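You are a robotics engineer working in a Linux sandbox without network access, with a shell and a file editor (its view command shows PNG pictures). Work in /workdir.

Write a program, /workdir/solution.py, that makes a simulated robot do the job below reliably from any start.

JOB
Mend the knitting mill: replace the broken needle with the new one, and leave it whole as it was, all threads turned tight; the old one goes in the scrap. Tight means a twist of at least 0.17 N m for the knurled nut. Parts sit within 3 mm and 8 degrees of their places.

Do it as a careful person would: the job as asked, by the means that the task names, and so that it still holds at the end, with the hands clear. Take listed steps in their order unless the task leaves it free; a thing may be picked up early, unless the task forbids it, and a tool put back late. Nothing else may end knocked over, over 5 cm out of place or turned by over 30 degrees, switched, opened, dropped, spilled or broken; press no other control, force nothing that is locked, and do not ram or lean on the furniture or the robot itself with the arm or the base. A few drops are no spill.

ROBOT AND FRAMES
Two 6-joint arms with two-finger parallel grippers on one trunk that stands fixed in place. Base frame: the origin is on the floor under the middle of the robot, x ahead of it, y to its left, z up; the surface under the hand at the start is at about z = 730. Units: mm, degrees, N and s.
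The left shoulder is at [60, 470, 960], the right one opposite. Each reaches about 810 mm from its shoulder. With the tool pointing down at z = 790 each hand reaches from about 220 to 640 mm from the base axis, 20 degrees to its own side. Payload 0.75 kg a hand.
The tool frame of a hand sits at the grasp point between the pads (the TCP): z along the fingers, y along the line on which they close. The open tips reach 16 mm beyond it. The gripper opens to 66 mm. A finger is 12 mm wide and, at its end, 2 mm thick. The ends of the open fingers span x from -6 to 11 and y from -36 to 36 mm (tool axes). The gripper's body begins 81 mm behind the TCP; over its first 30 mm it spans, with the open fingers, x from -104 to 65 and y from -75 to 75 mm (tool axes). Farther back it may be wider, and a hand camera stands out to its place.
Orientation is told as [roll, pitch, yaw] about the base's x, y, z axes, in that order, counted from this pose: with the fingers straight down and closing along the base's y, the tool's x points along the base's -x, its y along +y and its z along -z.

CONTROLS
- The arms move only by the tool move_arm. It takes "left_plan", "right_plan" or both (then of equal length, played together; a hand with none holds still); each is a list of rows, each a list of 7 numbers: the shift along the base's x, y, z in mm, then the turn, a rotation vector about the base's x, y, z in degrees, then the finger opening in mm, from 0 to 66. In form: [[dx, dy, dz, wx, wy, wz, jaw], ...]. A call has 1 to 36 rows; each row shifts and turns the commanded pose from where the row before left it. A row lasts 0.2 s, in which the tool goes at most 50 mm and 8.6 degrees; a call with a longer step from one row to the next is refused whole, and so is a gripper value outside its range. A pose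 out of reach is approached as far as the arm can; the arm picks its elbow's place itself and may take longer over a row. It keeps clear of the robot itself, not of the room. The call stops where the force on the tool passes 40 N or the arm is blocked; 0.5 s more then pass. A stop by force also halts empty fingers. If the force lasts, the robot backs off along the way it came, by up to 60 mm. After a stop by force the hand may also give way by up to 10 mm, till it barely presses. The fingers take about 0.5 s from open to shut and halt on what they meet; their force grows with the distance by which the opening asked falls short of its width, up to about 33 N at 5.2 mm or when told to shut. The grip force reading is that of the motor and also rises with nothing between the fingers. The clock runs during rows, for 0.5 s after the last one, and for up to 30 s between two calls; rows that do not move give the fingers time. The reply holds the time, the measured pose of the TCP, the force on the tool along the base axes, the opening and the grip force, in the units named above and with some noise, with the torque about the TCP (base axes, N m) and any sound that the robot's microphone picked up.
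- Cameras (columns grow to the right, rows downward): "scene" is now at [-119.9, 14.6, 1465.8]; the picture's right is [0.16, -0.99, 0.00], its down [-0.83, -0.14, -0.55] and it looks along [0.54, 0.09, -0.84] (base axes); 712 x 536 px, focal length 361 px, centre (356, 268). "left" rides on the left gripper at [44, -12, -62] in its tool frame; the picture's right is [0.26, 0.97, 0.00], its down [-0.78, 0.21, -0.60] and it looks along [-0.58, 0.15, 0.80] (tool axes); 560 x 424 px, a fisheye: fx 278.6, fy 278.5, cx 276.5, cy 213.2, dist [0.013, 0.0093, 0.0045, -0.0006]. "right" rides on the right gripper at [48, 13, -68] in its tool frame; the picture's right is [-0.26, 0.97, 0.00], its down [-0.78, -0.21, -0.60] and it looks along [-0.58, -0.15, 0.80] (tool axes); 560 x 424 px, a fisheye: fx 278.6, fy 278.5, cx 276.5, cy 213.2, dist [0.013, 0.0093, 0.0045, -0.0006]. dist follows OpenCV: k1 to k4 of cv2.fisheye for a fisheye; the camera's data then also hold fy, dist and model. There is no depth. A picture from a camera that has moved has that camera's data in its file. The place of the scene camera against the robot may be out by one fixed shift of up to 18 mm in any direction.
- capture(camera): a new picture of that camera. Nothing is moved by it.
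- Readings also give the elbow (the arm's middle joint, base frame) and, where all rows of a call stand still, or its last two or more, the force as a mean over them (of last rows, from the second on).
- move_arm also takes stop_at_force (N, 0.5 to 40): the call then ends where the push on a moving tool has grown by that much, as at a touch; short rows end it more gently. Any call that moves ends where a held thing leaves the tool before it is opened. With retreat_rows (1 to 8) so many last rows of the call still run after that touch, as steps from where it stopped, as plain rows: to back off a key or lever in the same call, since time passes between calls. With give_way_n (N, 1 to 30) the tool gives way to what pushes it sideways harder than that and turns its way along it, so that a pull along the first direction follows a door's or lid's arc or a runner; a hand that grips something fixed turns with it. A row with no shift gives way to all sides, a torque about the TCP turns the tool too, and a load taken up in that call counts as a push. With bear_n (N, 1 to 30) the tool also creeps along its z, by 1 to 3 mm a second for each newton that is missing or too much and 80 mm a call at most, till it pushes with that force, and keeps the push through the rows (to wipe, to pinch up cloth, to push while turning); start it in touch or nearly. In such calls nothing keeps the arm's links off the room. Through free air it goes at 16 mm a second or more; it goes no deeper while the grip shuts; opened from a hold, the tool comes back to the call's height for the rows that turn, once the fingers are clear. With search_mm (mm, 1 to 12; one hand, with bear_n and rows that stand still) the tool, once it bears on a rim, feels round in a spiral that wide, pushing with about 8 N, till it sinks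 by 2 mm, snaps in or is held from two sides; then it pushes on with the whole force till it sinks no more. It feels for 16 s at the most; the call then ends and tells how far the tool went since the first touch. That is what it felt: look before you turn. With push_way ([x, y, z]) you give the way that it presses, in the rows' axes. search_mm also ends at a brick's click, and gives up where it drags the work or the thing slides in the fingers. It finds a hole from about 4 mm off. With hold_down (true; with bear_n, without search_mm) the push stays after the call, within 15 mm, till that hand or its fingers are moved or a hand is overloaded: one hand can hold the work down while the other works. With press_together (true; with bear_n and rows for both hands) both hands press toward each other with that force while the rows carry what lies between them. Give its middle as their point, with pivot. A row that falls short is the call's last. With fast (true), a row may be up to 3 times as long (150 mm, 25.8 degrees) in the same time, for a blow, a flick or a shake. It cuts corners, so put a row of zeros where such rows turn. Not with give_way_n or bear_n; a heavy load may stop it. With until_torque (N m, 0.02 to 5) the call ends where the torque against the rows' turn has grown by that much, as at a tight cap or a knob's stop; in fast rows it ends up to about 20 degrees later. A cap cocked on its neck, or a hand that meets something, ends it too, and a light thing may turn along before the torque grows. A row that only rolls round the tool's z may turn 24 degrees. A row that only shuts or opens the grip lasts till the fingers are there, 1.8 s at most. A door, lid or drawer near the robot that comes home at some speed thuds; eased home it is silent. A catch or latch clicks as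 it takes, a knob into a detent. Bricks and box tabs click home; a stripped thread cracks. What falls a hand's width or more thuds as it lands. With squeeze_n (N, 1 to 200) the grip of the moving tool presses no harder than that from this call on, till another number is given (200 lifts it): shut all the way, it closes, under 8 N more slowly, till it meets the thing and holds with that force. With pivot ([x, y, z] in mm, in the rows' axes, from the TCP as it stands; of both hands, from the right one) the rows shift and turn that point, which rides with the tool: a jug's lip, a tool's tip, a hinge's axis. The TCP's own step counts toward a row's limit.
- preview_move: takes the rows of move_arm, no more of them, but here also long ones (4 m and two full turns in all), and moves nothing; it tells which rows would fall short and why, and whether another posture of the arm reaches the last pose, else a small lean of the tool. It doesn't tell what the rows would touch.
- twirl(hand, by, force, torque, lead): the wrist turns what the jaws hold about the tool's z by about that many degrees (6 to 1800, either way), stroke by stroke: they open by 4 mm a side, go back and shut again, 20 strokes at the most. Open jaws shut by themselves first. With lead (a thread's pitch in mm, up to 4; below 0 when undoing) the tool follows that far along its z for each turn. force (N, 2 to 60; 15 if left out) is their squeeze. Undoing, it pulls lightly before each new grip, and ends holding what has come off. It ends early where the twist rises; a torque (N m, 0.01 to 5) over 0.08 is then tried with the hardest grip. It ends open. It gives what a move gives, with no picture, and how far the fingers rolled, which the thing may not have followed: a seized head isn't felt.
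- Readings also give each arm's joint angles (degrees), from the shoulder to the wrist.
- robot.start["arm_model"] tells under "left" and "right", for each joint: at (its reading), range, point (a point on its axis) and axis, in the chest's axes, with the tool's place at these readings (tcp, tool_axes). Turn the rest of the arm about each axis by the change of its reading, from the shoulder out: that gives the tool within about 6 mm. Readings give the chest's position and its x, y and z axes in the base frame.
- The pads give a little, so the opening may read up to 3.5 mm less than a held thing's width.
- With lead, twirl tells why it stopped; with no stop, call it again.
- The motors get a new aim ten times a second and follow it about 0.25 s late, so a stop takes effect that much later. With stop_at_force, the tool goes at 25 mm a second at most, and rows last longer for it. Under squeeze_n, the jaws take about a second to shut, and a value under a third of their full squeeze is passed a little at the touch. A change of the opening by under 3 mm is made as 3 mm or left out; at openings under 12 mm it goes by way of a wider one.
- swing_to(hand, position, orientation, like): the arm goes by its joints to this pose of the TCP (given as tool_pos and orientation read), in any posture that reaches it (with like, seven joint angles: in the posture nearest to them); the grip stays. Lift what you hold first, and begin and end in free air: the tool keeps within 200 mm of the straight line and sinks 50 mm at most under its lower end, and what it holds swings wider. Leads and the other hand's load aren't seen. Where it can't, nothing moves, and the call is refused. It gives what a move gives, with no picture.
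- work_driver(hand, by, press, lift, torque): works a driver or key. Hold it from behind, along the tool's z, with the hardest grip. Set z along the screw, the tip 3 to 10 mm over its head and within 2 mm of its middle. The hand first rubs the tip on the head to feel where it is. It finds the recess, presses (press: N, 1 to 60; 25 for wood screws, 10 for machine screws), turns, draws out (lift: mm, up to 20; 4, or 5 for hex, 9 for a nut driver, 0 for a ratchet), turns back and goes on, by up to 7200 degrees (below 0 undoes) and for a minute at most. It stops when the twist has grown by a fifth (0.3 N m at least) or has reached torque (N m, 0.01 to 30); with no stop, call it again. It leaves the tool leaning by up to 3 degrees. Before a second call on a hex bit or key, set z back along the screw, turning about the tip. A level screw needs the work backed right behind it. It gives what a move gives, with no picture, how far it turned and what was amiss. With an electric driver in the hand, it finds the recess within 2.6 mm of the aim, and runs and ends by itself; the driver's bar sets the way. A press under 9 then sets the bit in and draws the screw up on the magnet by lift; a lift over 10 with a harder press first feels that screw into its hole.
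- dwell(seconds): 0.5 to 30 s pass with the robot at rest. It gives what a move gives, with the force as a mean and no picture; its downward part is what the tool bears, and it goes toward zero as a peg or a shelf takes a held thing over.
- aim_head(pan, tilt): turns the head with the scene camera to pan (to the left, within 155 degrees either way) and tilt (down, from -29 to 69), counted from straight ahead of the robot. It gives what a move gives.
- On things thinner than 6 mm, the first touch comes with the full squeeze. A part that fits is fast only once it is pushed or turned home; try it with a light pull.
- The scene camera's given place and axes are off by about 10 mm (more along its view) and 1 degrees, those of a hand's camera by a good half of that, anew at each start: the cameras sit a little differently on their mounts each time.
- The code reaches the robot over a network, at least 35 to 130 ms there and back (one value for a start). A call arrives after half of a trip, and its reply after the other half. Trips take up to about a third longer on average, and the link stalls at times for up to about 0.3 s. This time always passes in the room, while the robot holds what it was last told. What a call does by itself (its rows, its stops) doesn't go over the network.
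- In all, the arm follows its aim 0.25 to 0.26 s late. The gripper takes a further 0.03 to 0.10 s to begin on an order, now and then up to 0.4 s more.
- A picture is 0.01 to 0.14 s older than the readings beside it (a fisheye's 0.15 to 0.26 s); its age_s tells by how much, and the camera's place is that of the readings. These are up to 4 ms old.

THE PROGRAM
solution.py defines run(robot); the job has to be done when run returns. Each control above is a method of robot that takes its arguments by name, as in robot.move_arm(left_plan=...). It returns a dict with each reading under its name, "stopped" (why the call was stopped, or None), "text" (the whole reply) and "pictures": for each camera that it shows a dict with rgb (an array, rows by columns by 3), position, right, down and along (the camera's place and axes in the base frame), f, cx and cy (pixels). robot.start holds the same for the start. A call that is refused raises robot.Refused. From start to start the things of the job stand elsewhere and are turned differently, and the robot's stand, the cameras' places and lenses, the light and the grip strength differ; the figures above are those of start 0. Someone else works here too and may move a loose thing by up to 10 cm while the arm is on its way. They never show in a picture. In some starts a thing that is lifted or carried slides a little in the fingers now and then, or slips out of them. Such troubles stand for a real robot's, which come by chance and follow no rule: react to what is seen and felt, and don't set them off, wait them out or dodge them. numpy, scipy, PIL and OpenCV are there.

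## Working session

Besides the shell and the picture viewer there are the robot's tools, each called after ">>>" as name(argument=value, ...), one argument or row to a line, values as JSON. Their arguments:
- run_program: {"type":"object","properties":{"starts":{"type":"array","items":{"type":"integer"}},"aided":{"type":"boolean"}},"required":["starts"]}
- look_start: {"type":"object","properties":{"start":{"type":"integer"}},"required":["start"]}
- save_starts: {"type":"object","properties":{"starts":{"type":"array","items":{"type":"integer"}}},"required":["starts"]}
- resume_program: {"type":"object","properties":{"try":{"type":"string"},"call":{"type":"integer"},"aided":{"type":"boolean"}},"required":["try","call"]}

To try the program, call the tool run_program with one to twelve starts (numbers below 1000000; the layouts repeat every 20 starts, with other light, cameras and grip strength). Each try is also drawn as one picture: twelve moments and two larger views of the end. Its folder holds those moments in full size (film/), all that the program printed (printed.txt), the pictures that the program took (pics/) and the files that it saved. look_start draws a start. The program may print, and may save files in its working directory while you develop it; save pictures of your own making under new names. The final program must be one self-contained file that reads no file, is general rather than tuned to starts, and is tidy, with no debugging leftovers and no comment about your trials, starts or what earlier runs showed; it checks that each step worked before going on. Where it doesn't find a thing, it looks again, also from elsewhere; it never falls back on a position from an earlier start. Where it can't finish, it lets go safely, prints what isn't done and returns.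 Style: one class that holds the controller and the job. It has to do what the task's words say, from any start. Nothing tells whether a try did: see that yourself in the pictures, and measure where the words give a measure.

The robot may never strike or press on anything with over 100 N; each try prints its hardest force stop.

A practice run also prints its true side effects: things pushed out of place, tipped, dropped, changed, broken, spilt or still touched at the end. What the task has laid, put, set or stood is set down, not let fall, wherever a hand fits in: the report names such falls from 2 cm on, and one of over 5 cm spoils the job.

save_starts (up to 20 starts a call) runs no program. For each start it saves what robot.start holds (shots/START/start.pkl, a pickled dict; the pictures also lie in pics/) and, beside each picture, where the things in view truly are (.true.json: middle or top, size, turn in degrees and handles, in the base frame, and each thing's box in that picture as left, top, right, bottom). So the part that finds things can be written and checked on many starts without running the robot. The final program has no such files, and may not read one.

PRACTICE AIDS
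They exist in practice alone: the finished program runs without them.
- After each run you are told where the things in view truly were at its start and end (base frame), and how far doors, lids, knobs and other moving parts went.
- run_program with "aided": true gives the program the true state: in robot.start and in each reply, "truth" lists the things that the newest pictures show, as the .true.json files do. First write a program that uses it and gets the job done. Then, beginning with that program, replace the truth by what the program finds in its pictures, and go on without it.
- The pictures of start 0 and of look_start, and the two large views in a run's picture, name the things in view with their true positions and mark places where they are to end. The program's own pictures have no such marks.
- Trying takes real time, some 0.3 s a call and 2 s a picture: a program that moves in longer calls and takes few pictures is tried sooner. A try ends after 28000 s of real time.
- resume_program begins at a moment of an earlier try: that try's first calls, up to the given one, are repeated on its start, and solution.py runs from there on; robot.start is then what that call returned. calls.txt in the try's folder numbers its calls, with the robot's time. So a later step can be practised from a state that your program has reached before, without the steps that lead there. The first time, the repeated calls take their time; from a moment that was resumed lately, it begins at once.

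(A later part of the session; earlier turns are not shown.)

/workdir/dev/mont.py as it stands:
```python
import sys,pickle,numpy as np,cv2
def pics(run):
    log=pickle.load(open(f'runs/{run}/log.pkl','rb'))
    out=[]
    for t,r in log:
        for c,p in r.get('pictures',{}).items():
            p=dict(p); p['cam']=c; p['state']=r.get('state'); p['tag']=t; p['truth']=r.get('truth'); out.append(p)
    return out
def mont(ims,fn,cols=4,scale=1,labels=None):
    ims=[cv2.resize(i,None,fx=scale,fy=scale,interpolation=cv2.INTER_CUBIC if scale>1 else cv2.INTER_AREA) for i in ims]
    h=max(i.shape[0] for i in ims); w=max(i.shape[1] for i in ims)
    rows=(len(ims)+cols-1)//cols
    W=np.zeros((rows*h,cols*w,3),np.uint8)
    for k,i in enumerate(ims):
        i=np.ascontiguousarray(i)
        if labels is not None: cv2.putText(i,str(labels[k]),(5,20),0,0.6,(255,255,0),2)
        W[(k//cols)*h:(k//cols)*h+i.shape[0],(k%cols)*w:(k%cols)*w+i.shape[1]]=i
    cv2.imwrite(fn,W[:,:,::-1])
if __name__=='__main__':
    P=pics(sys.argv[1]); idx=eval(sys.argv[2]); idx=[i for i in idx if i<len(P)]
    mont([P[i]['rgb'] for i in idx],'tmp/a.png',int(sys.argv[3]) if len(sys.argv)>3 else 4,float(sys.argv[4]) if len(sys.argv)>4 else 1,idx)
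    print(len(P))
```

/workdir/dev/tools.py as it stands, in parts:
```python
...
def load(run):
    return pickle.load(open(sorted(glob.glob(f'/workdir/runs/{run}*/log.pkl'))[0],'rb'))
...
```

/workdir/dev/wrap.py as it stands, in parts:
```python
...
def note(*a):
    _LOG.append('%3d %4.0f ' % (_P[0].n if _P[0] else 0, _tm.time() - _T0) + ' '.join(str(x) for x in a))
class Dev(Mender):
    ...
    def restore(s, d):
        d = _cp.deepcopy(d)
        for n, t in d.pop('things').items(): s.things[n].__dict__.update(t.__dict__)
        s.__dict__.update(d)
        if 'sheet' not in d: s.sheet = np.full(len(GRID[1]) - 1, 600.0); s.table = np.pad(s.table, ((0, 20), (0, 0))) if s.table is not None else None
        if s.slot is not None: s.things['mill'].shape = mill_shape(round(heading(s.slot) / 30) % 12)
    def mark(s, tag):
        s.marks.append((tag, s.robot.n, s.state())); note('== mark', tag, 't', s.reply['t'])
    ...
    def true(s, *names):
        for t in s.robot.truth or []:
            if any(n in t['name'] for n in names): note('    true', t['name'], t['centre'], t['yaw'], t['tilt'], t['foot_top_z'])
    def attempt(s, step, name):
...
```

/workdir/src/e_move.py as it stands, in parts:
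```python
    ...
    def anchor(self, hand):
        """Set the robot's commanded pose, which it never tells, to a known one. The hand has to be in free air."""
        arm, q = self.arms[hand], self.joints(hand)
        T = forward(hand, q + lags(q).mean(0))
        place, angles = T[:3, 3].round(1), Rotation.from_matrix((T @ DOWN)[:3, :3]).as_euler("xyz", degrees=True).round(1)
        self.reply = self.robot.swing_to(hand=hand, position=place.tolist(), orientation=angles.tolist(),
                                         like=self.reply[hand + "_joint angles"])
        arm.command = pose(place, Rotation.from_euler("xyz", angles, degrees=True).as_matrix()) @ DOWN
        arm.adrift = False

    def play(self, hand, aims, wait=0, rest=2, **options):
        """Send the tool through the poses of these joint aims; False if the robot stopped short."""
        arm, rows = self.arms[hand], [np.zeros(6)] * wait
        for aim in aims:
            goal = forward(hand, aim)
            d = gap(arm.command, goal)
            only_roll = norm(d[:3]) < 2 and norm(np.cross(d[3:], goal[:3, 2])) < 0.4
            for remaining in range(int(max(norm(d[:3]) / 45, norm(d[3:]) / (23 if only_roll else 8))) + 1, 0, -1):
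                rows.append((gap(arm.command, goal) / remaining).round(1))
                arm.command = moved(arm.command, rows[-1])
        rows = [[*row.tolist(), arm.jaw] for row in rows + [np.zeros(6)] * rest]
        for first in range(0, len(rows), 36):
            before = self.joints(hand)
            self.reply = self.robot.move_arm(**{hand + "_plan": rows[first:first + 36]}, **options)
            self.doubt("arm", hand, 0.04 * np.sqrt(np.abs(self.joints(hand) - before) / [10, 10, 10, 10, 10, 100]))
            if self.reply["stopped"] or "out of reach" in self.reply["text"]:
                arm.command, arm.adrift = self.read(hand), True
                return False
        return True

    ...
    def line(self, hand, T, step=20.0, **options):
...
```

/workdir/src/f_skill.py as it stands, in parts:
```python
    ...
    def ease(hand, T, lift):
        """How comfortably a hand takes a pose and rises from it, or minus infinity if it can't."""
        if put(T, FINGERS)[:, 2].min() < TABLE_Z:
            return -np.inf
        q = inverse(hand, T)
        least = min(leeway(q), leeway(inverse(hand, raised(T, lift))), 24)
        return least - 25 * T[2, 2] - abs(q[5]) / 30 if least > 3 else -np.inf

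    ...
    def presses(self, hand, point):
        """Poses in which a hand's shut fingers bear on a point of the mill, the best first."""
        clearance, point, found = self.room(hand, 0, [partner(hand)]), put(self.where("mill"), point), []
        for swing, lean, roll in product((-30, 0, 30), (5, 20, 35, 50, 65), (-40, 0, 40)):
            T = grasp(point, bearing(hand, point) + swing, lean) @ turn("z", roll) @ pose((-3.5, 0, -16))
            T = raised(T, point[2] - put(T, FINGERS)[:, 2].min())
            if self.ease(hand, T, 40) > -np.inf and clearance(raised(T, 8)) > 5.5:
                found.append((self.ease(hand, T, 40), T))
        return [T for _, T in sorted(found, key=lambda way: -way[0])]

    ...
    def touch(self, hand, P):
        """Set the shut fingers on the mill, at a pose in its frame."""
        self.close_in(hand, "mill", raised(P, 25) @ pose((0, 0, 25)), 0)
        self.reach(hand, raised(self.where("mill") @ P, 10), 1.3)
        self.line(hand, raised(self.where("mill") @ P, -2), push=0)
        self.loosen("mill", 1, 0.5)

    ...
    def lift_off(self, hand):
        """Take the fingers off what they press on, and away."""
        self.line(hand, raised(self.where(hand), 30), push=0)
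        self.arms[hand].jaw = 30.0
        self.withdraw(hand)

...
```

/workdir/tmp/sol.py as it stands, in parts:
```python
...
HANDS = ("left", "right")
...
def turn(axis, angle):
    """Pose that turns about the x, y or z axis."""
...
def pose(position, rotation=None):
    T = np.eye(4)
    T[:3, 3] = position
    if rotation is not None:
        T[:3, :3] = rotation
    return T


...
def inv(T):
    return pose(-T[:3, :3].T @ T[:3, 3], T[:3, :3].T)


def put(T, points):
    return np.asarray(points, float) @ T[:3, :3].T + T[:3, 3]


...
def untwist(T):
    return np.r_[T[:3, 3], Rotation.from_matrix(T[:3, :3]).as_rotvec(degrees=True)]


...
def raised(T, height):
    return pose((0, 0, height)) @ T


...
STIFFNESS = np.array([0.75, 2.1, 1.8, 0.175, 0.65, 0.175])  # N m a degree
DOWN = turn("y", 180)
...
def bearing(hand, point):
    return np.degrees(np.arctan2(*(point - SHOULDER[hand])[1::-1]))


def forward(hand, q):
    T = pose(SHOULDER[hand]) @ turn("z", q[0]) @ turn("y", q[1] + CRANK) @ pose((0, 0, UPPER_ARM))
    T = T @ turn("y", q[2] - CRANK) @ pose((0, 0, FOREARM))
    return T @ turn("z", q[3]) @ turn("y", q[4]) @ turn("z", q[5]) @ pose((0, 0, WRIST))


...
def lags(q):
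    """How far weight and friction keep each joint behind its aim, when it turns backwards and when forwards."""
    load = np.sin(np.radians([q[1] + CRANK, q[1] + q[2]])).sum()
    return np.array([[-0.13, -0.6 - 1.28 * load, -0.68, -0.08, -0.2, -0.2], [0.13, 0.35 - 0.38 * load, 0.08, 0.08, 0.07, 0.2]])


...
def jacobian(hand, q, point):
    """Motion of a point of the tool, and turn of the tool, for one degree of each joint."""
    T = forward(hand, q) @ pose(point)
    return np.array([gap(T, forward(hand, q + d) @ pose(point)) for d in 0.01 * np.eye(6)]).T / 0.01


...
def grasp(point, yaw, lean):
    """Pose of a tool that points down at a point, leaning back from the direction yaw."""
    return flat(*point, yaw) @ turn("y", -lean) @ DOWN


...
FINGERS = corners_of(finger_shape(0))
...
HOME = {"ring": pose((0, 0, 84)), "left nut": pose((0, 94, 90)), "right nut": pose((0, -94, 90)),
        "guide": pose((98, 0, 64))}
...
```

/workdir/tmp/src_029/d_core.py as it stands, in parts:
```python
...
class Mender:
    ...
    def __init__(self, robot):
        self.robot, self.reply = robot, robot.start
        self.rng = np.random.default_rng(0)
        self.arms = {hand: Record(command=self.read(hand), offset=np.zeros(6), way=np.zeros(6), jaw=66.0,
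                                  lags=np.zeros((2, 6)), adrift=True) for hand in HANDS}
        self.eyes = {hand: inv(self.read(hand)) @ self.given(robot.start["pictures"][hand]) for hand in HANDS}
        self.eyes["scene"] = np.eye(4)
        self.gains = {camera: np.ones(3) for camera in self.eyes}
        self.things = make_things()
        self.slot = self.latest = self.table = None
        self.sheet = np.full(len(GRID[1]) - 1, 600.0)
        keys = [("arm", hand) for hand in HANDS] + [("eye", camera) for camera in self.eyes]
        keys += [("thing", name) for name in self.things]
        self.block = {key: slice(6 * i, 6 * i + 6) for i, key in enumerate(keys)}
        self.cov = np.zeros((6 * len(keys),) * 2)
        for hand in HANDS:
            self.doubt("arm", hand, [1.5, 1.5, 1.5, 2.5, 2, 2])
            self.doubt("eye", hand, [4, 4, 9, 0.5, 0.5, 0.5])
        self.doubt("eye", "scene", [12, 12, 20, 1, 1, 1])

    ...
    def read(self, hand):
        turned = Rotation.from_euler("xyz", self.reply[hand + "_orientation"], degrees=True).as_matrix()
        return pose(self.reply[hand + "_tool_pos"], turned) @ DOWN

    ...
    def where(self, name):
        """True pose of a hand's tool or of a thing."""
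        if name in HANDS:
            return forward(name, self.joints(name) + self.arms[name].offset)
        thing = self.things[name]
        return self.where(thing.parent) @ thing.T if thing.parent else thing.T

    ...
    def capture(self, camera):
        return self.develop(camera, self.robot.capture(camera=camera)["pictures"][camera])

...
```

```bash
cd /workdir; cat dev/tools.py | head -40; cat > dev/t50.py <<'E'
import sys; sys.path.insert(0,'dev')
from tools import *
import pickle,glob
for st in (1,2,3,4,5,7,8,12,13,19):
    log=pickle.load(open(f'runs/030_start{st}/log.pkl','rb'))
    n0=[m[1] for m in log['marks'] if m[0]=='fit_guide guide'][0]
    calls={c[0]:c for c in log['calls']}
    print('start',st)
    for mv in [m for m in log['moves'] if n0<m['n']<=n0+8]:
        h=mv['hand']; r=calls[mv['n']][3]; q=mv['q']; T=forward(h,q); b=bearing(h,T[:3,3]); R=turn('z',b)[:3,:3]
        F=np.array(r[h+'_contact_force'])@R
        e=mv['cmd']-q; L=lags(q)
        J=jacobian(h,q,np.zeros(3)); Jm=np.r_[J[:3]*0.18/np.pi,J[3:]]
        w=np.linalg.solve(Jm.T,STIFFNESS*(e-L.mean(0)))
        print(mv['n'],h,mv['k'].get('push'),'F(rad,tan,z)',F.round(0),'model',(-w[:3]@R).round(0),'e',e.round(2),'pos',(T[:3,3]@R).round(1),'lean',np.degrees(np.arccos(-T[2,2])).round(),r.get('heard') or '',bool(r['stopped']) or '')
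    print('  L',L.round(2).tolist(),q.round())
E
python dev/t50.py
```

```text
import sys,os,glob,pickle,time,json
import numpy as np, cv2
np.set_printoptions(precision=2,suppress=True,linewidth=200)
sys.path.insert(0,'/workdir/dev')
from mont import mont
def source(): return ''.join(open(f).read() for f in sorted(glob.glob('/workdir/src/[a-z]_*.py')))
open('/workdir/tmp/sol.py','w').write(source()); sys.path.insert(0,'/workdir/tmp')
from sol import *
def overlay(m,shot,names,scale=2,crop=None,raw=False):
    rgb=shot.lens['rgb'] if raw else shot.rgb.clip(0,255).astype(np.uint8)
    im=cv2.resize(rgb,None,fx=scale,fy=scale,interpolation=cv2.INTER_CUBIC); allp=[]
    for n in names:
        if n not in HANDS and m.things[n].T is None: continue
        own,others=m.split(shot,n); e=outline(shot,own,m.seen_from(shot,n),others,3.)
        for p,a,b in zip(e.pixels,e.a,e.b):
            q=(p+.5)*scale-.5; allp.append(q); cv2.circle(im,(int(q[0]*16),int(q[1]*16)),10,(0,255,255) if a!=b else (255,255,0),-1,cv2.LINE_AA,4)
    if crop and allp:
        c=(np.min(allp,0)+np.max(allp,0))/2; return cv2.getRectSubPix(im,crop,tuple(float(round(x)) for x in c))
    return im
exec(open('/workdir/dev/wrap.py').read())
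def load(run):
    return pickle.load(open(sorted(glob.glob(f'/workdir/runs/{run}*/log.pkl'))[0],'rb'))
_ST=pickle.load(open('/workdir/shots/0/start.pkl','rb'))
def revive(log,i,when='after'):
    sh=log['shots'][i]; m=Dev(Record(start=_ST,Refused=Exception)); m.restore(sh['before'])
    p=dict(sh['picture']); p['rgb']=cv2.imdecode(p['rgb'],1); shot=m.develop(sh['camera'],p)
    if when=='after' and 'after' in sh: m.restore(sh['after'])
    return m,shot
def layout(s):
    """A Dev with the things of layout s and both hands withdrawn."""
    L=pickle.load(open('/workdir/tmp/lay.pkl','rb'))[s]
    m=Dev(Record(start=_ST,Refused=Exception)); m.restore([x for x in load('010')['marks'] if x[0]=='survey'][0][2])
    m.things['mill'].T=flat(*L['c'],730,L['a'])
    if L['new']: m.things['stand'].T=flat(*L['new'][0][:2],730,L['new'][1])
    return m
def sethand(m,h,T,opening=None):
    m.arms[h].offset=np.zeros(6); m.reply[h+'_tool_pos']=T[:3,3]; m.reply[h+'_orientation']=Rotation.from_matrix((T@inv(DOWN))[:3,:3]).as_euler('xyz',degrees=True)
    if opening is not None: m.reply[h+'_opening']=opening
def layout2(s):
    L=pickle.load(open('/workdir/tmp/lay.pkl','rb'))[s]
start 1
557 left None F(rad,tan,z) [14. -1. -4.] model [13. -0. -1.] e [ 0.09 -2.76 -0.04 -0.08 -0.31 -0.06] pos [249.2 351.  915.7] lean 18.0  
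559 left None F(rad,tan,z) [-3. -0.  4.] model [2. 1. 6.] e [-0.25 -0.52  0.45  0.37 -0.78 -0.43] pos [258.7 352.7 883.8] lean 18.0  
560 left None F(rad,tan,z) [13.  1. -1.] model [24.  1.  1.] e [-0.33 -2.86  0.76  0.1  -0.93 -0.33] pos [259.1 352.5 884.2] lean 18.0  
561 left None F(rad,tan,z) [20.  0. -3.] model [20.  1. -1.] e [-0.24 -2.93  0.49  0.07 -0.35 -0.28] pos [257.7 351.1 882.2] lean 19.0  
562 left 0 F(rad,tan,z) [ 6. -0.  8.] model [4. 0. 7.] e [-0.24 -0.29  0.78  0.15 -0.62 -0.21] pos [258.6 351.5 874.3] lean 19.0  
563 left 8 F(rad,tan,z) [23.  1. 26.] model [-8.  1. 12.] e [-0.3   2.05  1.48  0.11  0.91 -0.3 ] pos [258.9 352.1 872.1] lean 19.0 snap 
564 left 14 F(rad,tan,z) [-3.  1.  3.] model [-8. -0.  5.] e [0. 0. 0. 0. 0. 0.] pos [258.5 352.4 872.6] lean 19.0  True
  L [[-0.13, -2.75, -0.68, -0.08, -0.2, -0.2], [0.13, -0.29, 0.08, 0.08, 0.07, 0.2]] [-49.  37.  73.  -0.  50.   4.]
start 2
461 right None F(rad,tan,z) [-23.  -1.  -3.] model [-20.  -0.  -1.] e [-0.06 -0.25 -0.96  0.12  0.23 -0.21] pos [ 176.7 -303.2  913.9] lean 8.0  
463 right None F(rad,tan,z) [4. 0. 5.] model [-1. -0.  5.] e [ 0.12 -0.35  0.33  0.02 -0.43 -0.06] pos [ 177.7 -302.2  881.1] lean 7.0  
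464 right 0 F(rad,tan,z) [16.  0. 13.] model [-2.  0.  5.] e [-0.03 -0.22  0.39  0.13 -0.03 -0.17] pos [ 179.5 -301.3  870.6] lean 8.0  
465 right 8 F(rad,tan,z) [15. -0. 24.] model [-12.  -1.  11.] e [ 0.13  2.04  1.1   0.2   0.6  -0.09] pos [ 180.8 -301.6  869.6] lean 9.0  
466 right 14 F(rad,tan,z) [-9. -0.  3.] model [-8. -0.  4.] e [0. 0. 0. 0. 0. 0.] pos [ 181.8 -301.6  871. ] lean 9.0  True
467 right 20 F(rad,tan,z) [-0.  1.  6.] model [-8. -0.  4.] e [0. 0. 0. 0. 0. 0.] pos [ 179.7 -301.   871.5] lean 9.0  True
468 right 25 F(rad,tan,z) [-4. -0.  1.] model [-8. -0.  4.] e [0. 0. 0. 0. 0. 0.] pos [ 176.  -301.5  872.1] lean 9.0  True
  L [[-0.13, -2.77, -0.68, -0.08, -0.2, -0.2], [0.13, -0.29, 0.08, 0.08, 0.07, 0.2]] [59. 37. 72. -4. 63.  2.]
start 3
496 left None F(rad,tan,z) [26.  0.  1.] model [18. -0.  1.] e [ 0.12 -2.82  0.13 -0.11 -0.36 -0.06] pos [201.6 312.  916. ] lean 8.0  
498 left None F(rad,tan,z) [ 7. -1.  6.] model [-11.  -0.   3.] e [ 0.02 -0.21 -0.22  0.   -0.05  0.03] pos [203.9 312.6 884. ] lean 8.0  
499 left 0 F(rad,tan,z) [ 8.  1. 11.] model [-9.  0.  4.] e [-0.23 -0.05 -0.03  0.1  -0.02 -0.25] pos [204.8 312.5 874. ] lean 8.0  
500 left 8 F(rad,tan,z) [20.  3. 25.] model [-15.   0.  10.] e [-0.38  1.85  0.81 -0.58  0.43 -0.14] pos [206.1 315.1 870.8] lean 8.0 snap 
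501 left 14 F(rad,tan,z) [21.  7. 30.] model [-17.   1.  15.] e [-1.03  3.35  1.66 -0.91  0.99 -0.12] pos [211.8 321.9 866.1] lean 8.0  
502 left 20 F(rad,tan,z) [-12.   2.   3.] model [-9.  0.  5.] e [0. 0. 0. 0. 0. 0.] pos [216.1 331.5 860.6] lean 8.0  True
503 left 25 F(rad,tan,z) [5. 1. 6.] model [-21.  -0.  10.] e [ 0.25  1.56 -0.07  0.25  0.69 -0.08] pos [178.4 326.2 794.4] lean 1.0  
  L [[-0.13, -2.82, -0.68, -0.08, -0.2, -0.2], [0.13, -0.31, 0.08, 0.08, 0.07, 0.2]] [-54.  46.  70.   0.  65.  -1.]
start 4
486 right None F(rad,tan,z) [19. -1.  0.] model [11. -0. -0.] e [ 0.15 -2.41  0.05 -0.01 -0.24 -0.12] pos [ 197.2 -369.7  922.9] lean 5.0  
488 right None F(rad,tan,z) [3. 1. 5.] model [-2. -0.  5.] e [ 0.09 -0.31  0.2  -0.02 -0.49  0.22] pos [ 198.3 -369.4  886.4] lean 5.0  
489 right 0 F(rad,tan,z) [7. 1. 9.] model [-8. -0.  5.] e [ 0.08  0.07 -0.14 -0.08 -0.19  0.04] pos [ 197.9 -369.4  875.5] lean 5.0  
490 right 8 F(rad,tan,z) [16. -1. 25.] model [-8. -0. 12.] e [ 0.11  1.8   1.06 -0.05  0.08  0.27] pos [ 197.4 -369.5  874.2] lean 6.0  
491 right 14 F(rad,tan,z) [-0. -1.  0.] model [-7.  0.  5.] e [0. 0. 0. 0. 0. 0.] pos [ 197.9 -369.7  874.6] lean 6.0 snap True
492 right 20 F(rad,tan,z) [-1. -1.  0.] model [-6.  0.  5.] e [0. 0. 0. 0. 0. 0.] pos [ 197.6 -369.7  874.4] lean 7.0  True
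493 right 25 F(rad,tan,z) [-8.  1. -2.] model [-6.  0.  5.] e [0. 0. 0. 0. 0. 0.] pos [ 197.3 -369.7  874.5] lean 7.0  True
  L [[-0.13, -2.58, -0.68, -0.08, -0.2, -0.2], [0.13, -0.24, 0.08, 0.08, 0.07, 0.2]] [46. 28. 86.  1. 59.  0.]
start 5
520 right None F(rad,tan,z) [19.  0. -2.] model [12.  0. -1.] e [-0.11 -2.72 -0.15  0.21  0.02  0.01] pos [ 215.1 -336.4  916.9] lean 7.0  
522 right None F(rad,tan,z) [ 7. -0.  6.] model [-2.  0.  4.] e [-0.02 -0.47  0.22  0.02 -0.4  -0.04] pos [ 217.1 -336.6  883.2] lean 7.0  
523 right 0 F(rad,tan,z) [16.  1. 12.] model [3. 0. 6.] e [ 0.   -0.37  0.63 -0.04 -0.53 -0.01] pos [ 218.8 -336.6  873.9] lean 7.0  
524 right 8 F(rad,tan,z) [ 8. -1. 23.] model [-9. -0. 11.] e [0.25 1.74 1.11 0.1  0.21 0.19] pos [ 220.1 -338.6  871.6] lean 7.0  
525 right 14 F(rad,tan,z) [-11.  -0.   2.] model [-9. -0.  4.] e [0. 0. 0. 0. 0. 0.] pos [ 221.2 -339.7  872.4] lean 8.0 snap True
526 right 20 F(rad,tan,z) [-10.   1.   0.] model [-9. -0.  4.] e [0. 0. 0. 0. 0. 0.] pos [ 219.7 -339.1  873.1] lean 8.0  True
527 right 25 F(rad,tan,z) [-11.   1.   0.] model [-9. -0.  4.] e [0. 0. 0. 0. 0. 0.] pos [ 219.4 -339.2  873.3] lean 9.0  True
  L [[-0.13, -2.8, -0.68, -0.08, -0.2, -0.2], [0.13, -0.3, 0.08, 0.08, 0.07, 0.2]] [52. 38. 69. -0. 65.  1.]
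start 7
491 right None F(rad,tan,z) [-14.   1.  -1.] model [-22.   0.  -2.] e [-0.1  -0.32 -0.88  0.06  0.21 -0.15] pos [ 272.6 -376.8  918.7] lean 6.0  
493 right None F(rad,tan,z) [4. 0. 7.] model [-1.  0.  5.] e [-0.02 -0.44  0.31 -0.03 -0.43 -0.08] pos [ 276.2 -377.5  885. ] lean 6.0  
494 right 0 F(rad,tan,z) [ 8. -0.  8.] model [-5. -0.  5.] e [ 0.21 -0.2   0.22  0.03 -0.28  0.12] pos [ 276.4 -377.3  874.4] lean 6.0  
495 right 8 F(rad,tan,z) [-5. -0. 20.] model [-17.  -0.  10.] e [0.21 2.03 0.85 0.13 0.52 0.09] pos [ 276.6 -377.9  872.3] lean 6.0 snap 
496 right 14 F(rad,tan,z) [-1. -1.  2.] model [-10.  -0.   4.] e [0. 0. 0. 0. 0. 0.] pos [ 277.8 -378.7  873.2] lean 7.0  True
497 right 20 F(rad,tan,z) [-19.   0.  -3.] model [-10.  -0.   4.] e [0. 0. 0. 0. 0. 0.] pos [ 276.9 -378.8  874.2] lean 7.0  True
498 right 25 F(rad,tan,z) [-18.  -0.  -2.] model [-10.  -0.   4.] e [0. 0. 0. 0. 0. 0.] pos [ 275.4 -378.7  874.6] lean 8.0  True
  L [[-0.13, -2.86, -0.68, -0.08, -0.2, -0.2], [0.13, -0.32, 0.08, 0.08, 0.07, 0.2]] [44. 41. 63. -0. 68. -1.]
start 8
512 left None F(rad,tan,z) [18. -1. -0.] model [13. -1. -1.] e [ 0.33 -2.69  0.11 -0.3  -0.31  0.39] pos [222.  344.3 915.1] lean 19.0  
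514 left None F(rad,tan,z) [-10.  -1.   4.] model [-7. -0.  3.] e [ 0.1  -0.41 -0.35  0.04 -0.35  0.04] pos [233.4 345.1 882.3] lean 19.0  
515 left None F(rad,tan,z) [4. 0. 3.] model [0. 0. 5.] e [-0.25 -0.45  0.37  0.08 -0.17 -0.12] pos [231.8 345.5 880.7] lean 19.0  
516 left 0 F(rad,tan,z) [ 9.  1. 14.] model [-3. -0.  6.] e [-0.02 -0.    0.33 -0.42 -0.41  0.42] pos [232.1 344.4 873.3] lean 19.0  
517 left 8 F(rad,tan,z) [19.  3. 26.] model [-5.  1. 13.] e [-0.4   1.93  1.5  -0.35  0.5  -0.31] pos [232.4 346.  871.2] lean 19.0 snap 
518 left 14 F(rad,tan,z) [-12.  -1.   2.] model [-7.  0.  5.] e [0. 0. 0. 0. 0. 0.] pos [232.1 346.  871.6] lean 20.0  True
519 left 20 F(rad,tan,z) [-8. -1.  1.] model [-7.  0.  5.] e [0. 0. 0. 0. 0. 0.] pos [229.9 346.1 872. ] lean 20.0  True
  L [[-0.13, -2.65, -0.68, -0.08, -0.2, -0.2], [0.13, -0.26, 0.08, 0.08, 0.07, 0.2]] [-51.  32.  82.   2.  46.  -0.]
start 12
493 left None F(rad,tan,z) [ 4. -1. -7.] model [ 3. -0. -4.] e [ 0.05 -2.64 -0.77 -0.07  0.07  0.23] pos [226.6 343.  921.7] lean 8.0  
495 left None F(rad,tan,z) [4. 0. 6.] model [-5.  0.  4.] e [-0.12 -0.35  0.11 -0.05 -0.08  0.09] pos [230.5 343.2 884.7] lean 8.0  
496 left 0 F(rad,tan,z) [14. -0. 12.] model [-6.  0.  5.] e [-0.11 -0.05  0.2  -0.15 -0.12 -0.18] pos [230.8 343.  876.3] lean 8.0  
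497 left 8 F(rad,tan,z) [21.  2. 28.] model [-19.   0.  10.] e [-0.13  2.2   0.72 -0.25  0.75 -0.17] pos [230.9 343.4 874.4] lean 9.0 snap 
498 left 14 F(rad,tan,z) [-5.  0.  2.] model [-9. -0.  4.] e [0. 0. 0. 0. 0. 0.] pos [232.1 344.8 875.5] lean 9.0  True
499 left 20 F(rad,tan,z) [-11.   0.  -1.] model [-9. -0.  4.] e [0. 0. 0. 0. 0. 0.] pos [231.3 344.8 876.1] lean 9.0  True
500 left 25 F(rad,tan,z) [ 1. -1.  6.] model [-9. -0.  4.] e [0. 0. 0. 0. 0. 0.] pos [231.1 344.7 875.8] lean 10.0  True
  L [[-0.13, -2.81, -0.68, -0.08, -0.2, -0.2], [0.13, -0.31, 0.08, 0.08, 0.07, 0.2]] [-50.  39.  68.  -1.  64.  -3.]
start 13
512 left None F(rad,tan,z) [ 9. -0. -4.] model [12. -1. -1.] e [ 0.15 -2.71 -0.12 -0.18 -0.05  0.31] pos [214.  357.6 914.3] lean 5.0  
514 left None F(rad,tan,z) [-3.  0.  3.] model [-3. -0.  3.] e [ 0.13 -0.52  0.07 -0.   -0.14  0.13] pos [215.3 357.1 879.1] lean 5.0  
515 left 0 F(rad,tan,z) [ 8. -0. 10.] model [ 0. -0.  6.] e [ 0.14 -0.22  0.5  -0.07 -0.44 -0.05] pos [216.9 357.1 872.7] lean 5.0  
516 left 8 F(rad,tan,z) [13.  1. 24.] model [-7. -0. 12.] e [ 0.12  1.76  1.25 -0.28  0.07  0.14] pos [216.8 357.6 871.2] lean 5.0  
517 left 14 F(rad,tan,z) [-4.  1.  0.] model [-8.  0.  4.] e [0. 0. 0. 0. 0. 0.] pos [217.5 358.5 871.5] lean 6.0 snap True
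518 left 20 F(rad,tan,z) [0. 0. 1.] model [-8.  0.  4.] e [0. 0. 0. 0. 0. 0.] pos [217.2 358.5 871.4] lean 6.0  True
519 left 25 F(rad,tan,z) [-5.  0. -2.] model [-8.  0.  4.] e [0. 0. 0. 0. 0. 0.] pos [217.  358.4 871.5] lean 7.0  True
  L [[-0.13, -2.74, -0.68, -0.08, -0.2, -0.2], [0.13, -0.29, 0.08, 0.08, 0.07, 0.2]] [-50.  36.  74.   4.  65.  -4.]
start 19
537 left None F(rad,tan,z) [-20.   0.  -3.] model [-19.   0.  -1.] e [-0.02 -0.34 -0.96  0.17  0.18 -0.08] pos [288.2 373.4 911. ] lean 17.0  
539 left None F(rad,tan,z) [-19.   1.   0.] model [-17.   0.   1.] e [-0.17 -0.39 -0.9   0.1  -0.27 -0.05] pos [294.8 373.  878.6] lean 17.0  
540 left 0 F(rad,tan,z) [11.  1. 11.] model [-2.  0.  5.] e [-0.05 -0.16  0.41 -0.19 -0.    0.17] pos [297.1 372.4 871.2] lean 18.0  
541 left 8 F(rad,tan,z) [12.  2. 24.] model [-9.  0. 12.] e [-0.11  2.18  1.46 -0.16  0.69  0.15] pos [295.8 372.3 870.5] lean 18.0  
542 left 14 F(rad,tan,z) [-11.   0.  -2.] model [-9.  0.  4.] e [0. 0. 0. 0. 0. 0.] pos [294.1 371.7 870.4] lean 18.0 snap True
543 left 20 F(rad,tan,z) [-12.   0.  -1.] model [-9.  0.  4.] e [0. 0. 0. 0. 0. 0.] pos [292.4 371.7 870.5] lean 18.0  True
544 left 25 F(rad,tan,z) [-11.   1.  -1.] model [-8.  0.  5.] e [0. 0. 0. 0. 0. 0.] pos [285.9 371.8 868.6] lean 17.0  True
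  L [[-0.13, -2.8, -0.68, -0.08, -0.2, -0.2], [0.13, -0.3, 0.08, 0.08, 0.07, 0.2]] [-46.  39.  69.   2.  55.   1.]
```

```bash
cd /workdir; grep -n "heard\|true yarn" runs/030_start2/notes.txt runs/030_start4/notes.txt runs/030_start5/notes.txt| cut -c1-200; sed -n 205,236p runs/030_start2/notes.txt | cut -c1-200; python - <<'E'
import pickle
log=pickle.load(open('/workdir/runs/030_start2/log.pkl','rb'))
for i in (0,-3,-2,-1):
    print(i,[t for t in log['shots'][i]['truth'] if 'guide' in t['name']])
E
ls runs/030_start2; cat runs/030_start2/printed.txt
```

```text
runs/030_start2/notes.txt:20: 31  151   ! move_arm ['t: 70.8', 'heard: pop']
runs/030_start2/notes.txt:37: 50  218     true yarn guide [360.0, -25.0, 826.0] 50.0 0 [795.0, 857.0]
runs/030_start2/notes.txt:233:460 1405     true yarn guide [339.0, -31.0, 826.0] -45.0 0 [795.0, 857.0]
runs/030_start2/notes.txt:248:474 1443     true yarn guide [339.0, -31.0, 826.0] -45.0 0 [795.0, 857.0]
runs/030_start4/notes.txt:20: 31  137   ! move_arm ['t: 67.6', 'heard: pop']
runs/030_start4/notes.txt:37: 50  214     true yarn guide [417.0, -133.0, 826.0] 22.0 0 [795.0, 857.0]
runs/030_start4/notes.txt:244:485 1457     true yarn guide [388.0, -122.0, 826.0] -63.0 0 [795.0, 857.0]
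runs/030_start4/notes.txt:249:491 1469   ! move_arm ['t: 861.5', 'heard: snap', 'stops so far: 1, the hardest at 40 N', 'stopped in row 3 (right hand): the force on the tool passed its limit at 40 N (
runs/030_start4/notes.txt:259:499 1487     true yarn guide [388.0, -122.0, 825.0] -63.0 0 [794.0, 856.0]
runs/030_start5/notes.txt:20: 34  179   ! move_arm ['t: 72.4', 'heard: pop']
runs/030_start5/notes.txt:35: 50  243     true yarn guide [405.0, -31.0, 826.0] 172.0 0 [795.0, 857.0]
runs/030_start5/notes.txt:262:519 1594     true yarn guide [385.0, -42.0, 826.0] -96.0 0 [795.0, 857.0]
runs/030_start5/notes.txt:267:525 1610   ! move_arm ['t: 945.4', 'heard: snap', 'stops so far: 1, the hardest at 40 N', 'stopped in row 3 (right hand): the force on the tool passed its limit at 40 N (
runs/030_start5/notes.txt:277:533 1633     true yarn guide [385.0, -43.0, 825.0] -97.0 0 [794.0, 856.0]
392 1207 pic 68 right mill True 0.74 0.61 [-0.1 -0.1 -0.1  0.  -0.  -0. ]
395 1225   roll at [ -0.4 -94.1 114.7] 21.4 165:0.07
398 1231 pic 69 right mill True 0.72 0.61 [ 0.2 -0.1 -0.   0.  -0.  -0. ]
401 1241   roll at [  0.2 -93.7 116.2] 21.4 -82:0.02 -70:0.01 -57:0.06 -46:0.17 -34:0.02 -22:0.14 -10:0.13 2:0.15 14:0.14 26:0.12 38:0.13 50:0.01 62:0.15 74:0.04 86:0.13 98:0.03 110:0.00 122:-0.01 133
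426 1323 pic 70 right mill True 0.74 0.62 [-0.4 -0.9  0.1 -0.   0.  -0.4]
429 1332   roll at [ -0.4 -94.1 113.3] 21.7 -152:0.26 -150:0.33 -148:0.35 -147:0.37 -145:0.33 -143:0.44
438 1356 pic 71 right mill True 0.76 0.73 [ 0.2  0.3 -0.1 -0.   0.   0.1]
438 1356 pic 71 right right nut True 0.81 0.87 [-0.2 -0.1  1.2  0.1 -0.1 -0. ]
438 1356     true knitting mill [284.0, -87.0, 779.0] -45.0 0 [730.0, 829.0]
438 1356     true knurled nut [215.0, -23.0, 830.0] -100.0 0 [820.0, 841.0]
438 1356 == mark do_up_nut right nut t 788.2
438 1356 grip right guide [ 0.  0. 54.  0. -8.  0.] [ 55.  42.  66.   8.  70. -83.]
440 1360 pic 72 right mill True 0.77 0.58 [-0.4 -0.1  0.1 -0.   0.1  0. ]
444 1369   draw -0.0 [-0.1  0.2  5.5  0.1 -0.2  0. ] [5.1, 6.5, -6.8] 14.9
445 1372   draw -0.0 [-0.8 -0.2 16.5 -0.1 -0.   0. ] [1.0, 1.7, -6.3] 14.9
446 1373   draw -0.0 [-0.7  0.1 21.4  0.  -0.1 -0. ] [-0.8, -0.8, -8.6] 14.9
449 1381 pic 73 right mill True 0.81 0.76 [-0.2 -0.5  0.1 -0.1  0.   0.1]
449 1381 pic 73 right guide True 0.8 0.82 [ 0.4 -0.6  0.8 -0.7 -0.8  0.4]
451 1384 pic 74 right mill True 0.78 0.78 [-0.  -0.2 -0.  -0.  -0.  -0.1]
451 1384 pic 74 right guide True 0.84 0.81 [-0.  -0.   0.1 -0.1 -0.   0. ]
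452 1385 sink guide (15, 2, 20) [-0.   0.2 23.3 -0.1  0.  -0.1]
453 1386   sink 0.0 [-0.1  0.2 16.7  0.   0.  -0.2] [1.6, 3.4, 4.7]
454 1389   sink 0.0 [ 0.3 -0.3 13.1  0.  -0.1 -0.3] [-2.3, -4.7, 3.6]
454 1389 sink guide (1, 2, 20) [ 0.3 -0.3 13.1  0.  -0.1 -0.3]
455 1393   sink 0.0 [ 0.4 -0.3  7.2  0.   0.1 -0.2] [3.3, 3.8, 5.1]
456 1397   sink 0.0 [ 0.3 -0.4  1.6 -0.   0.2 -0.2] [2.2, 4.3, 5.5]
460 1405 pic 75 right mill True 0.81 0.77 [-0.1  0.1  0.1 -0.  -0.   0. ]
460 1405 pic 75 right guide True 0.93 1.02 [-0.   0.6  1.2  0.3 -0.6 -0.4]
460 1405     true yarn guide [339.0, -31.0, 826.0] -45.0 0 [795.0, 857.0]
460 1405 == mark fit_guide guide t 820.8
462 1408 pic 76 right mill True 0.9 0.94 [-0.  -0.1 -0.  -0.  -0.   0. ]
464 1411   press right 0 [100.5   1.6 126.7] [8.6, 13.9, 13.4]
0 [{'name': 'yarn guide', 'centre': [337.0, -26.0, 825.0], 'size': [16.0, 49.0, 62.0], 'yaw': -39.0, 'tilt': 0, 'foot_top_z': [794.0, 856.0]}]
-3 [{'name': 'yarn guide', 'centre': [339.0, -31.0, 826.0], 'size': [16.0, 49.0, 62.0], 'yaw': -45.0, 'tilt': 0, 'foot_top_z': [795.0, 857.0]}]
-2 [{'name': 'yarn guide', 'centre': [339.0, -31.0, 826.0], 'size': [16.0, 49.0, 62.0], 'yaw': -45.0, 'tilt': 0, 'foot_top_z': [795.0, 857.0]}]
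-1 [{'name': 'yarn guide', 'centre': [339.0, -31.0, 826.0], 'size': [16.0, 49.0, 62.0], 'yaw': -45.0, 'tilt': 0, 'foot_top_z': [795.0, 857.0]}]
calls.txt
film
film.png
log.pkl
notes.txt
pics
printed.txt
solution.py
The mill is mended.
```

```bash
cd /workdir; cp -r src tmp/src_030; python - <<'E'
import sys; sys.path.insert(0,'dev'); from ed import *
s=open('dev/wrap.py').read()
s=s.replace("t['centre'], t['yaw'], t['tilt'], t['foot_top_z'])","t.get('centre') or t.get('top'), t.get('yaw'), t.get('tilt'), t.get('foot_top_z'))")
s=s.replace("        if 'sheet' not in d:","        s.__dict__.setdefault('sound', '')\n        if 'sheet' not in d:")
open('dev/wrap.py','w').write(s)
sub('d_core.py',"        self.slot = self.latest = self.table = None\n","        self.slot = self.latest = self.table = None\n        self.sound = \"\"\n")
sub('e_move.py',"""        arm.adrift = False
""","""        arm.lags, arm.adrift = np.zeros((2, 6)), False
""","""            if self.reply["stopped"] or "out of reach" in self.reply["text"]:
                arm.command, arm.adrift = self.read(hand), True
                return False
""","""            self.sound = self.reply.get("heard") or self.sound
            if self.reply["stopped"] or "out of reach" in self.reply["text"]:
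                for side in HANDS if self.reply["stopped"] else [hand]:
                    self.arms[side].command, self.arms[side].adrift = self.read(side), True
                return False
""")
sub('f_skill.py',"""            T = grasp(point, bearing(hand, point) + swing, lean) @ turn("z", roll) @ pose((-3.5, 0, -16))
            T = raised(T, point[2] - put(T, FINGERS)[:, 2].min())
""","""            T = grasp(point, bearing(hand, point) + swing, lean) @ turn("z", roll)
            tips = put(T, FINGERS)
            T = pose(point - tips[tips[:, 2] < tips[:, 2].min() + 1].mean(0)) @ T
""")
E
cat > dev/s_press.py <<'E'
def script(m):
    name='guide'; top = put(HOME[name], (0, 0, 62))
    ways = [(m.ease(hand, T, 40), hand, T) for hand in HANDS for T in m.presses(hand, top)[:1]]
    _, hand, T = max(ways, key=lambda way: way[0])
    P=inv(m.where("mill")) @ T
    note(hand, untwist(P@DOWN))
    m.touch(hand, P)
    def st(tag): note(tag, put(inv(m.where('mill')) @ m.where(hand), [(8.4, 0, 16),(-1.45,0,15.8)]).round(1).tolist(), m.reply[hand + '_contact_force'], m.reply[hand + '_moment'], m.reply.get('heard'), m.reply['stopped'])
    st('touch')
    for push in (4,6,8,10,12,14):
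        ok=m.line(hand, raised(m.where('mill')@P,-2), push=push, rest=4); st(push)
        if m.sound=='snap' or not ok: break
    for b in (15,20,25,30):
        if m.sound=='snap': break
        m.play(hand,[],rest=8,bear_n=b,push_way=[0,0,-1]); st('bear %d'%b)
    m.arms[hand].command,m.arms[hand].adrift=m.read(hand),True
    m.mark('pressed')
    m.lift_off(hand)
    m.capture(hand); m.true('guide')
E
python dev/build.py dev/s_press.py 030_start2 "fit_guide guide"
```

```text
resume 030_start2 call 460
```

>>> resume_program(
  try="030_start2",
  call=460,
  aided=true,
)

```text
start 2: the program ran to its end; ended at 837 s after 10 calls; force stops 0; side effects: none; picture: runs/031_start2/film.png
truly, at the start (base frame, mm): knitting mill middle [287.0, -87.0, 779.0], turned -39.0 degrees; needle middle [327.0, -124.0, 816.0], turned -39.0 degrees; needle middle [338.0, -98.0, 816.0], turned -9.0 degrees; needle middle [336.0, -70.0, 816.0], turned 21.0 degrees; needle middle [320.0, -48.0, 816.0], turned 51.0 degrees; needle middle [294.0, -36.0, 816.0], turned 81.0 degrees; needle middle [266.0, -39.0, 816.0], turned 111.0 degrees; needle middle [244.0, -55.0, 816.0], turned 141.0 degrees; needle middle [232.0, -80.0, 816.0], turned 171.0 degrees; needle middle [507.0, -274.0, 774.0], turned -101.0 degrees; needle middle [251.0, -131.0, 816.0], turned -129.0 degrees; needle middle [276.0, -143.0, 816.0], turned -99.0 degrees; needle middle [304.0, -140.0, 816.0], turned -69.0 degrees; needle ring middle [285.0, -89.0, 828.0], turned -39.0 degrees; yarn guide middle [337.0, -26.0, 825.0], turned -39.0 degrees; knurled nut middle [213.0, -30.0, 830.0], turned -39.0 degrees
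truly, at the end (base frame, mm): knitting mill middle [284.0, -87.0, 779.0], turned -45.0 degrees; needle middle [320.0, -127.0, 816.0], turned -45.0 degrees; needle middle [334.0, -102.0, 816.0], turned -15.0 degrees; needle middle [334.0, -74.0, 816.0], turned 15.0 degrees; needle middle [320.0, -51.0, 816.0], turned 45.0 degrees; needle middle [296.0, -37.0, 816.0], turned 75.0 degrees; needle middle [268.0, -37.0, 816.0], turned 105.0 degrees; needle middle [244.0, -51.0, 816.0], turned 135.0 degrees; needle middle [230.0, -75.0, 816.0], turned 165.0 degrees; needle middle [230.0, -103.0, 816.0], turned -165.0 degrees; needle middle [244.0, -127.0, 816.0], turned -135.0 degrees; needle middle [268.0, -141.0, 816.0], turned -105.0 degrees; needle middle [296.0, -141.0, 816.0], turned -75.0 degrees; needle ring middle [283.0, -89.0, 828.0], turned -45.0 degrees; yarn guide middle [339.0, -31.0, 825.0], turned -45.0 degrees; knurled nut middle [215.0, -23.0, 830.0], turned -100.0 degrees
```

```bash
cd /workdir; cut -c1-250 runs/031_start2/notes.txt
```

```text
460 1253 right [104.82   1.47 142.67   0.53  -4.98  12.16]
462 1255 pic 0 right mill True 0.89 0.89 [-0. -0. -0. -0. -0.  0.]
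464 1258   press right 0 [104.5   2.  127.5] [7.5, 11.9, 13.0]
464 1258 touch [[99.8, 1.0, 127.1], [109.3, 3.1, 128.2]] [7.5, 11.9, 13.0] [-0.37, 0.22, -0.06] None None
465 1263 4 [[99.6, 0.7, 125.9], [109.2, 2.8, 127.0]] [10.7, 16.8, 20.5] [-0.28, 0.33, 0.0] None None
466 1267 6 [[99.0, 0.8, 126.0], [108.6, 2.8, 127.1]] [9.7, 15.6, 21.4] [0.02, 0.26, -0.06] None None
467 1272   ! move_arm ['t: 830.6', 'heard: snap']
467 1272 8 [[97.4, 0.4, 126.1], [107.0, 2.5, 127.2]] [2.9, 4.8, 23.7] [0.24, 0.17, -0.07] snap None
467 1272 == mark pressed t 830.6
470 1281     true yarn guide [339.0, -31.0, 825.0] -45.0 0 [794.0, 856.0]
```

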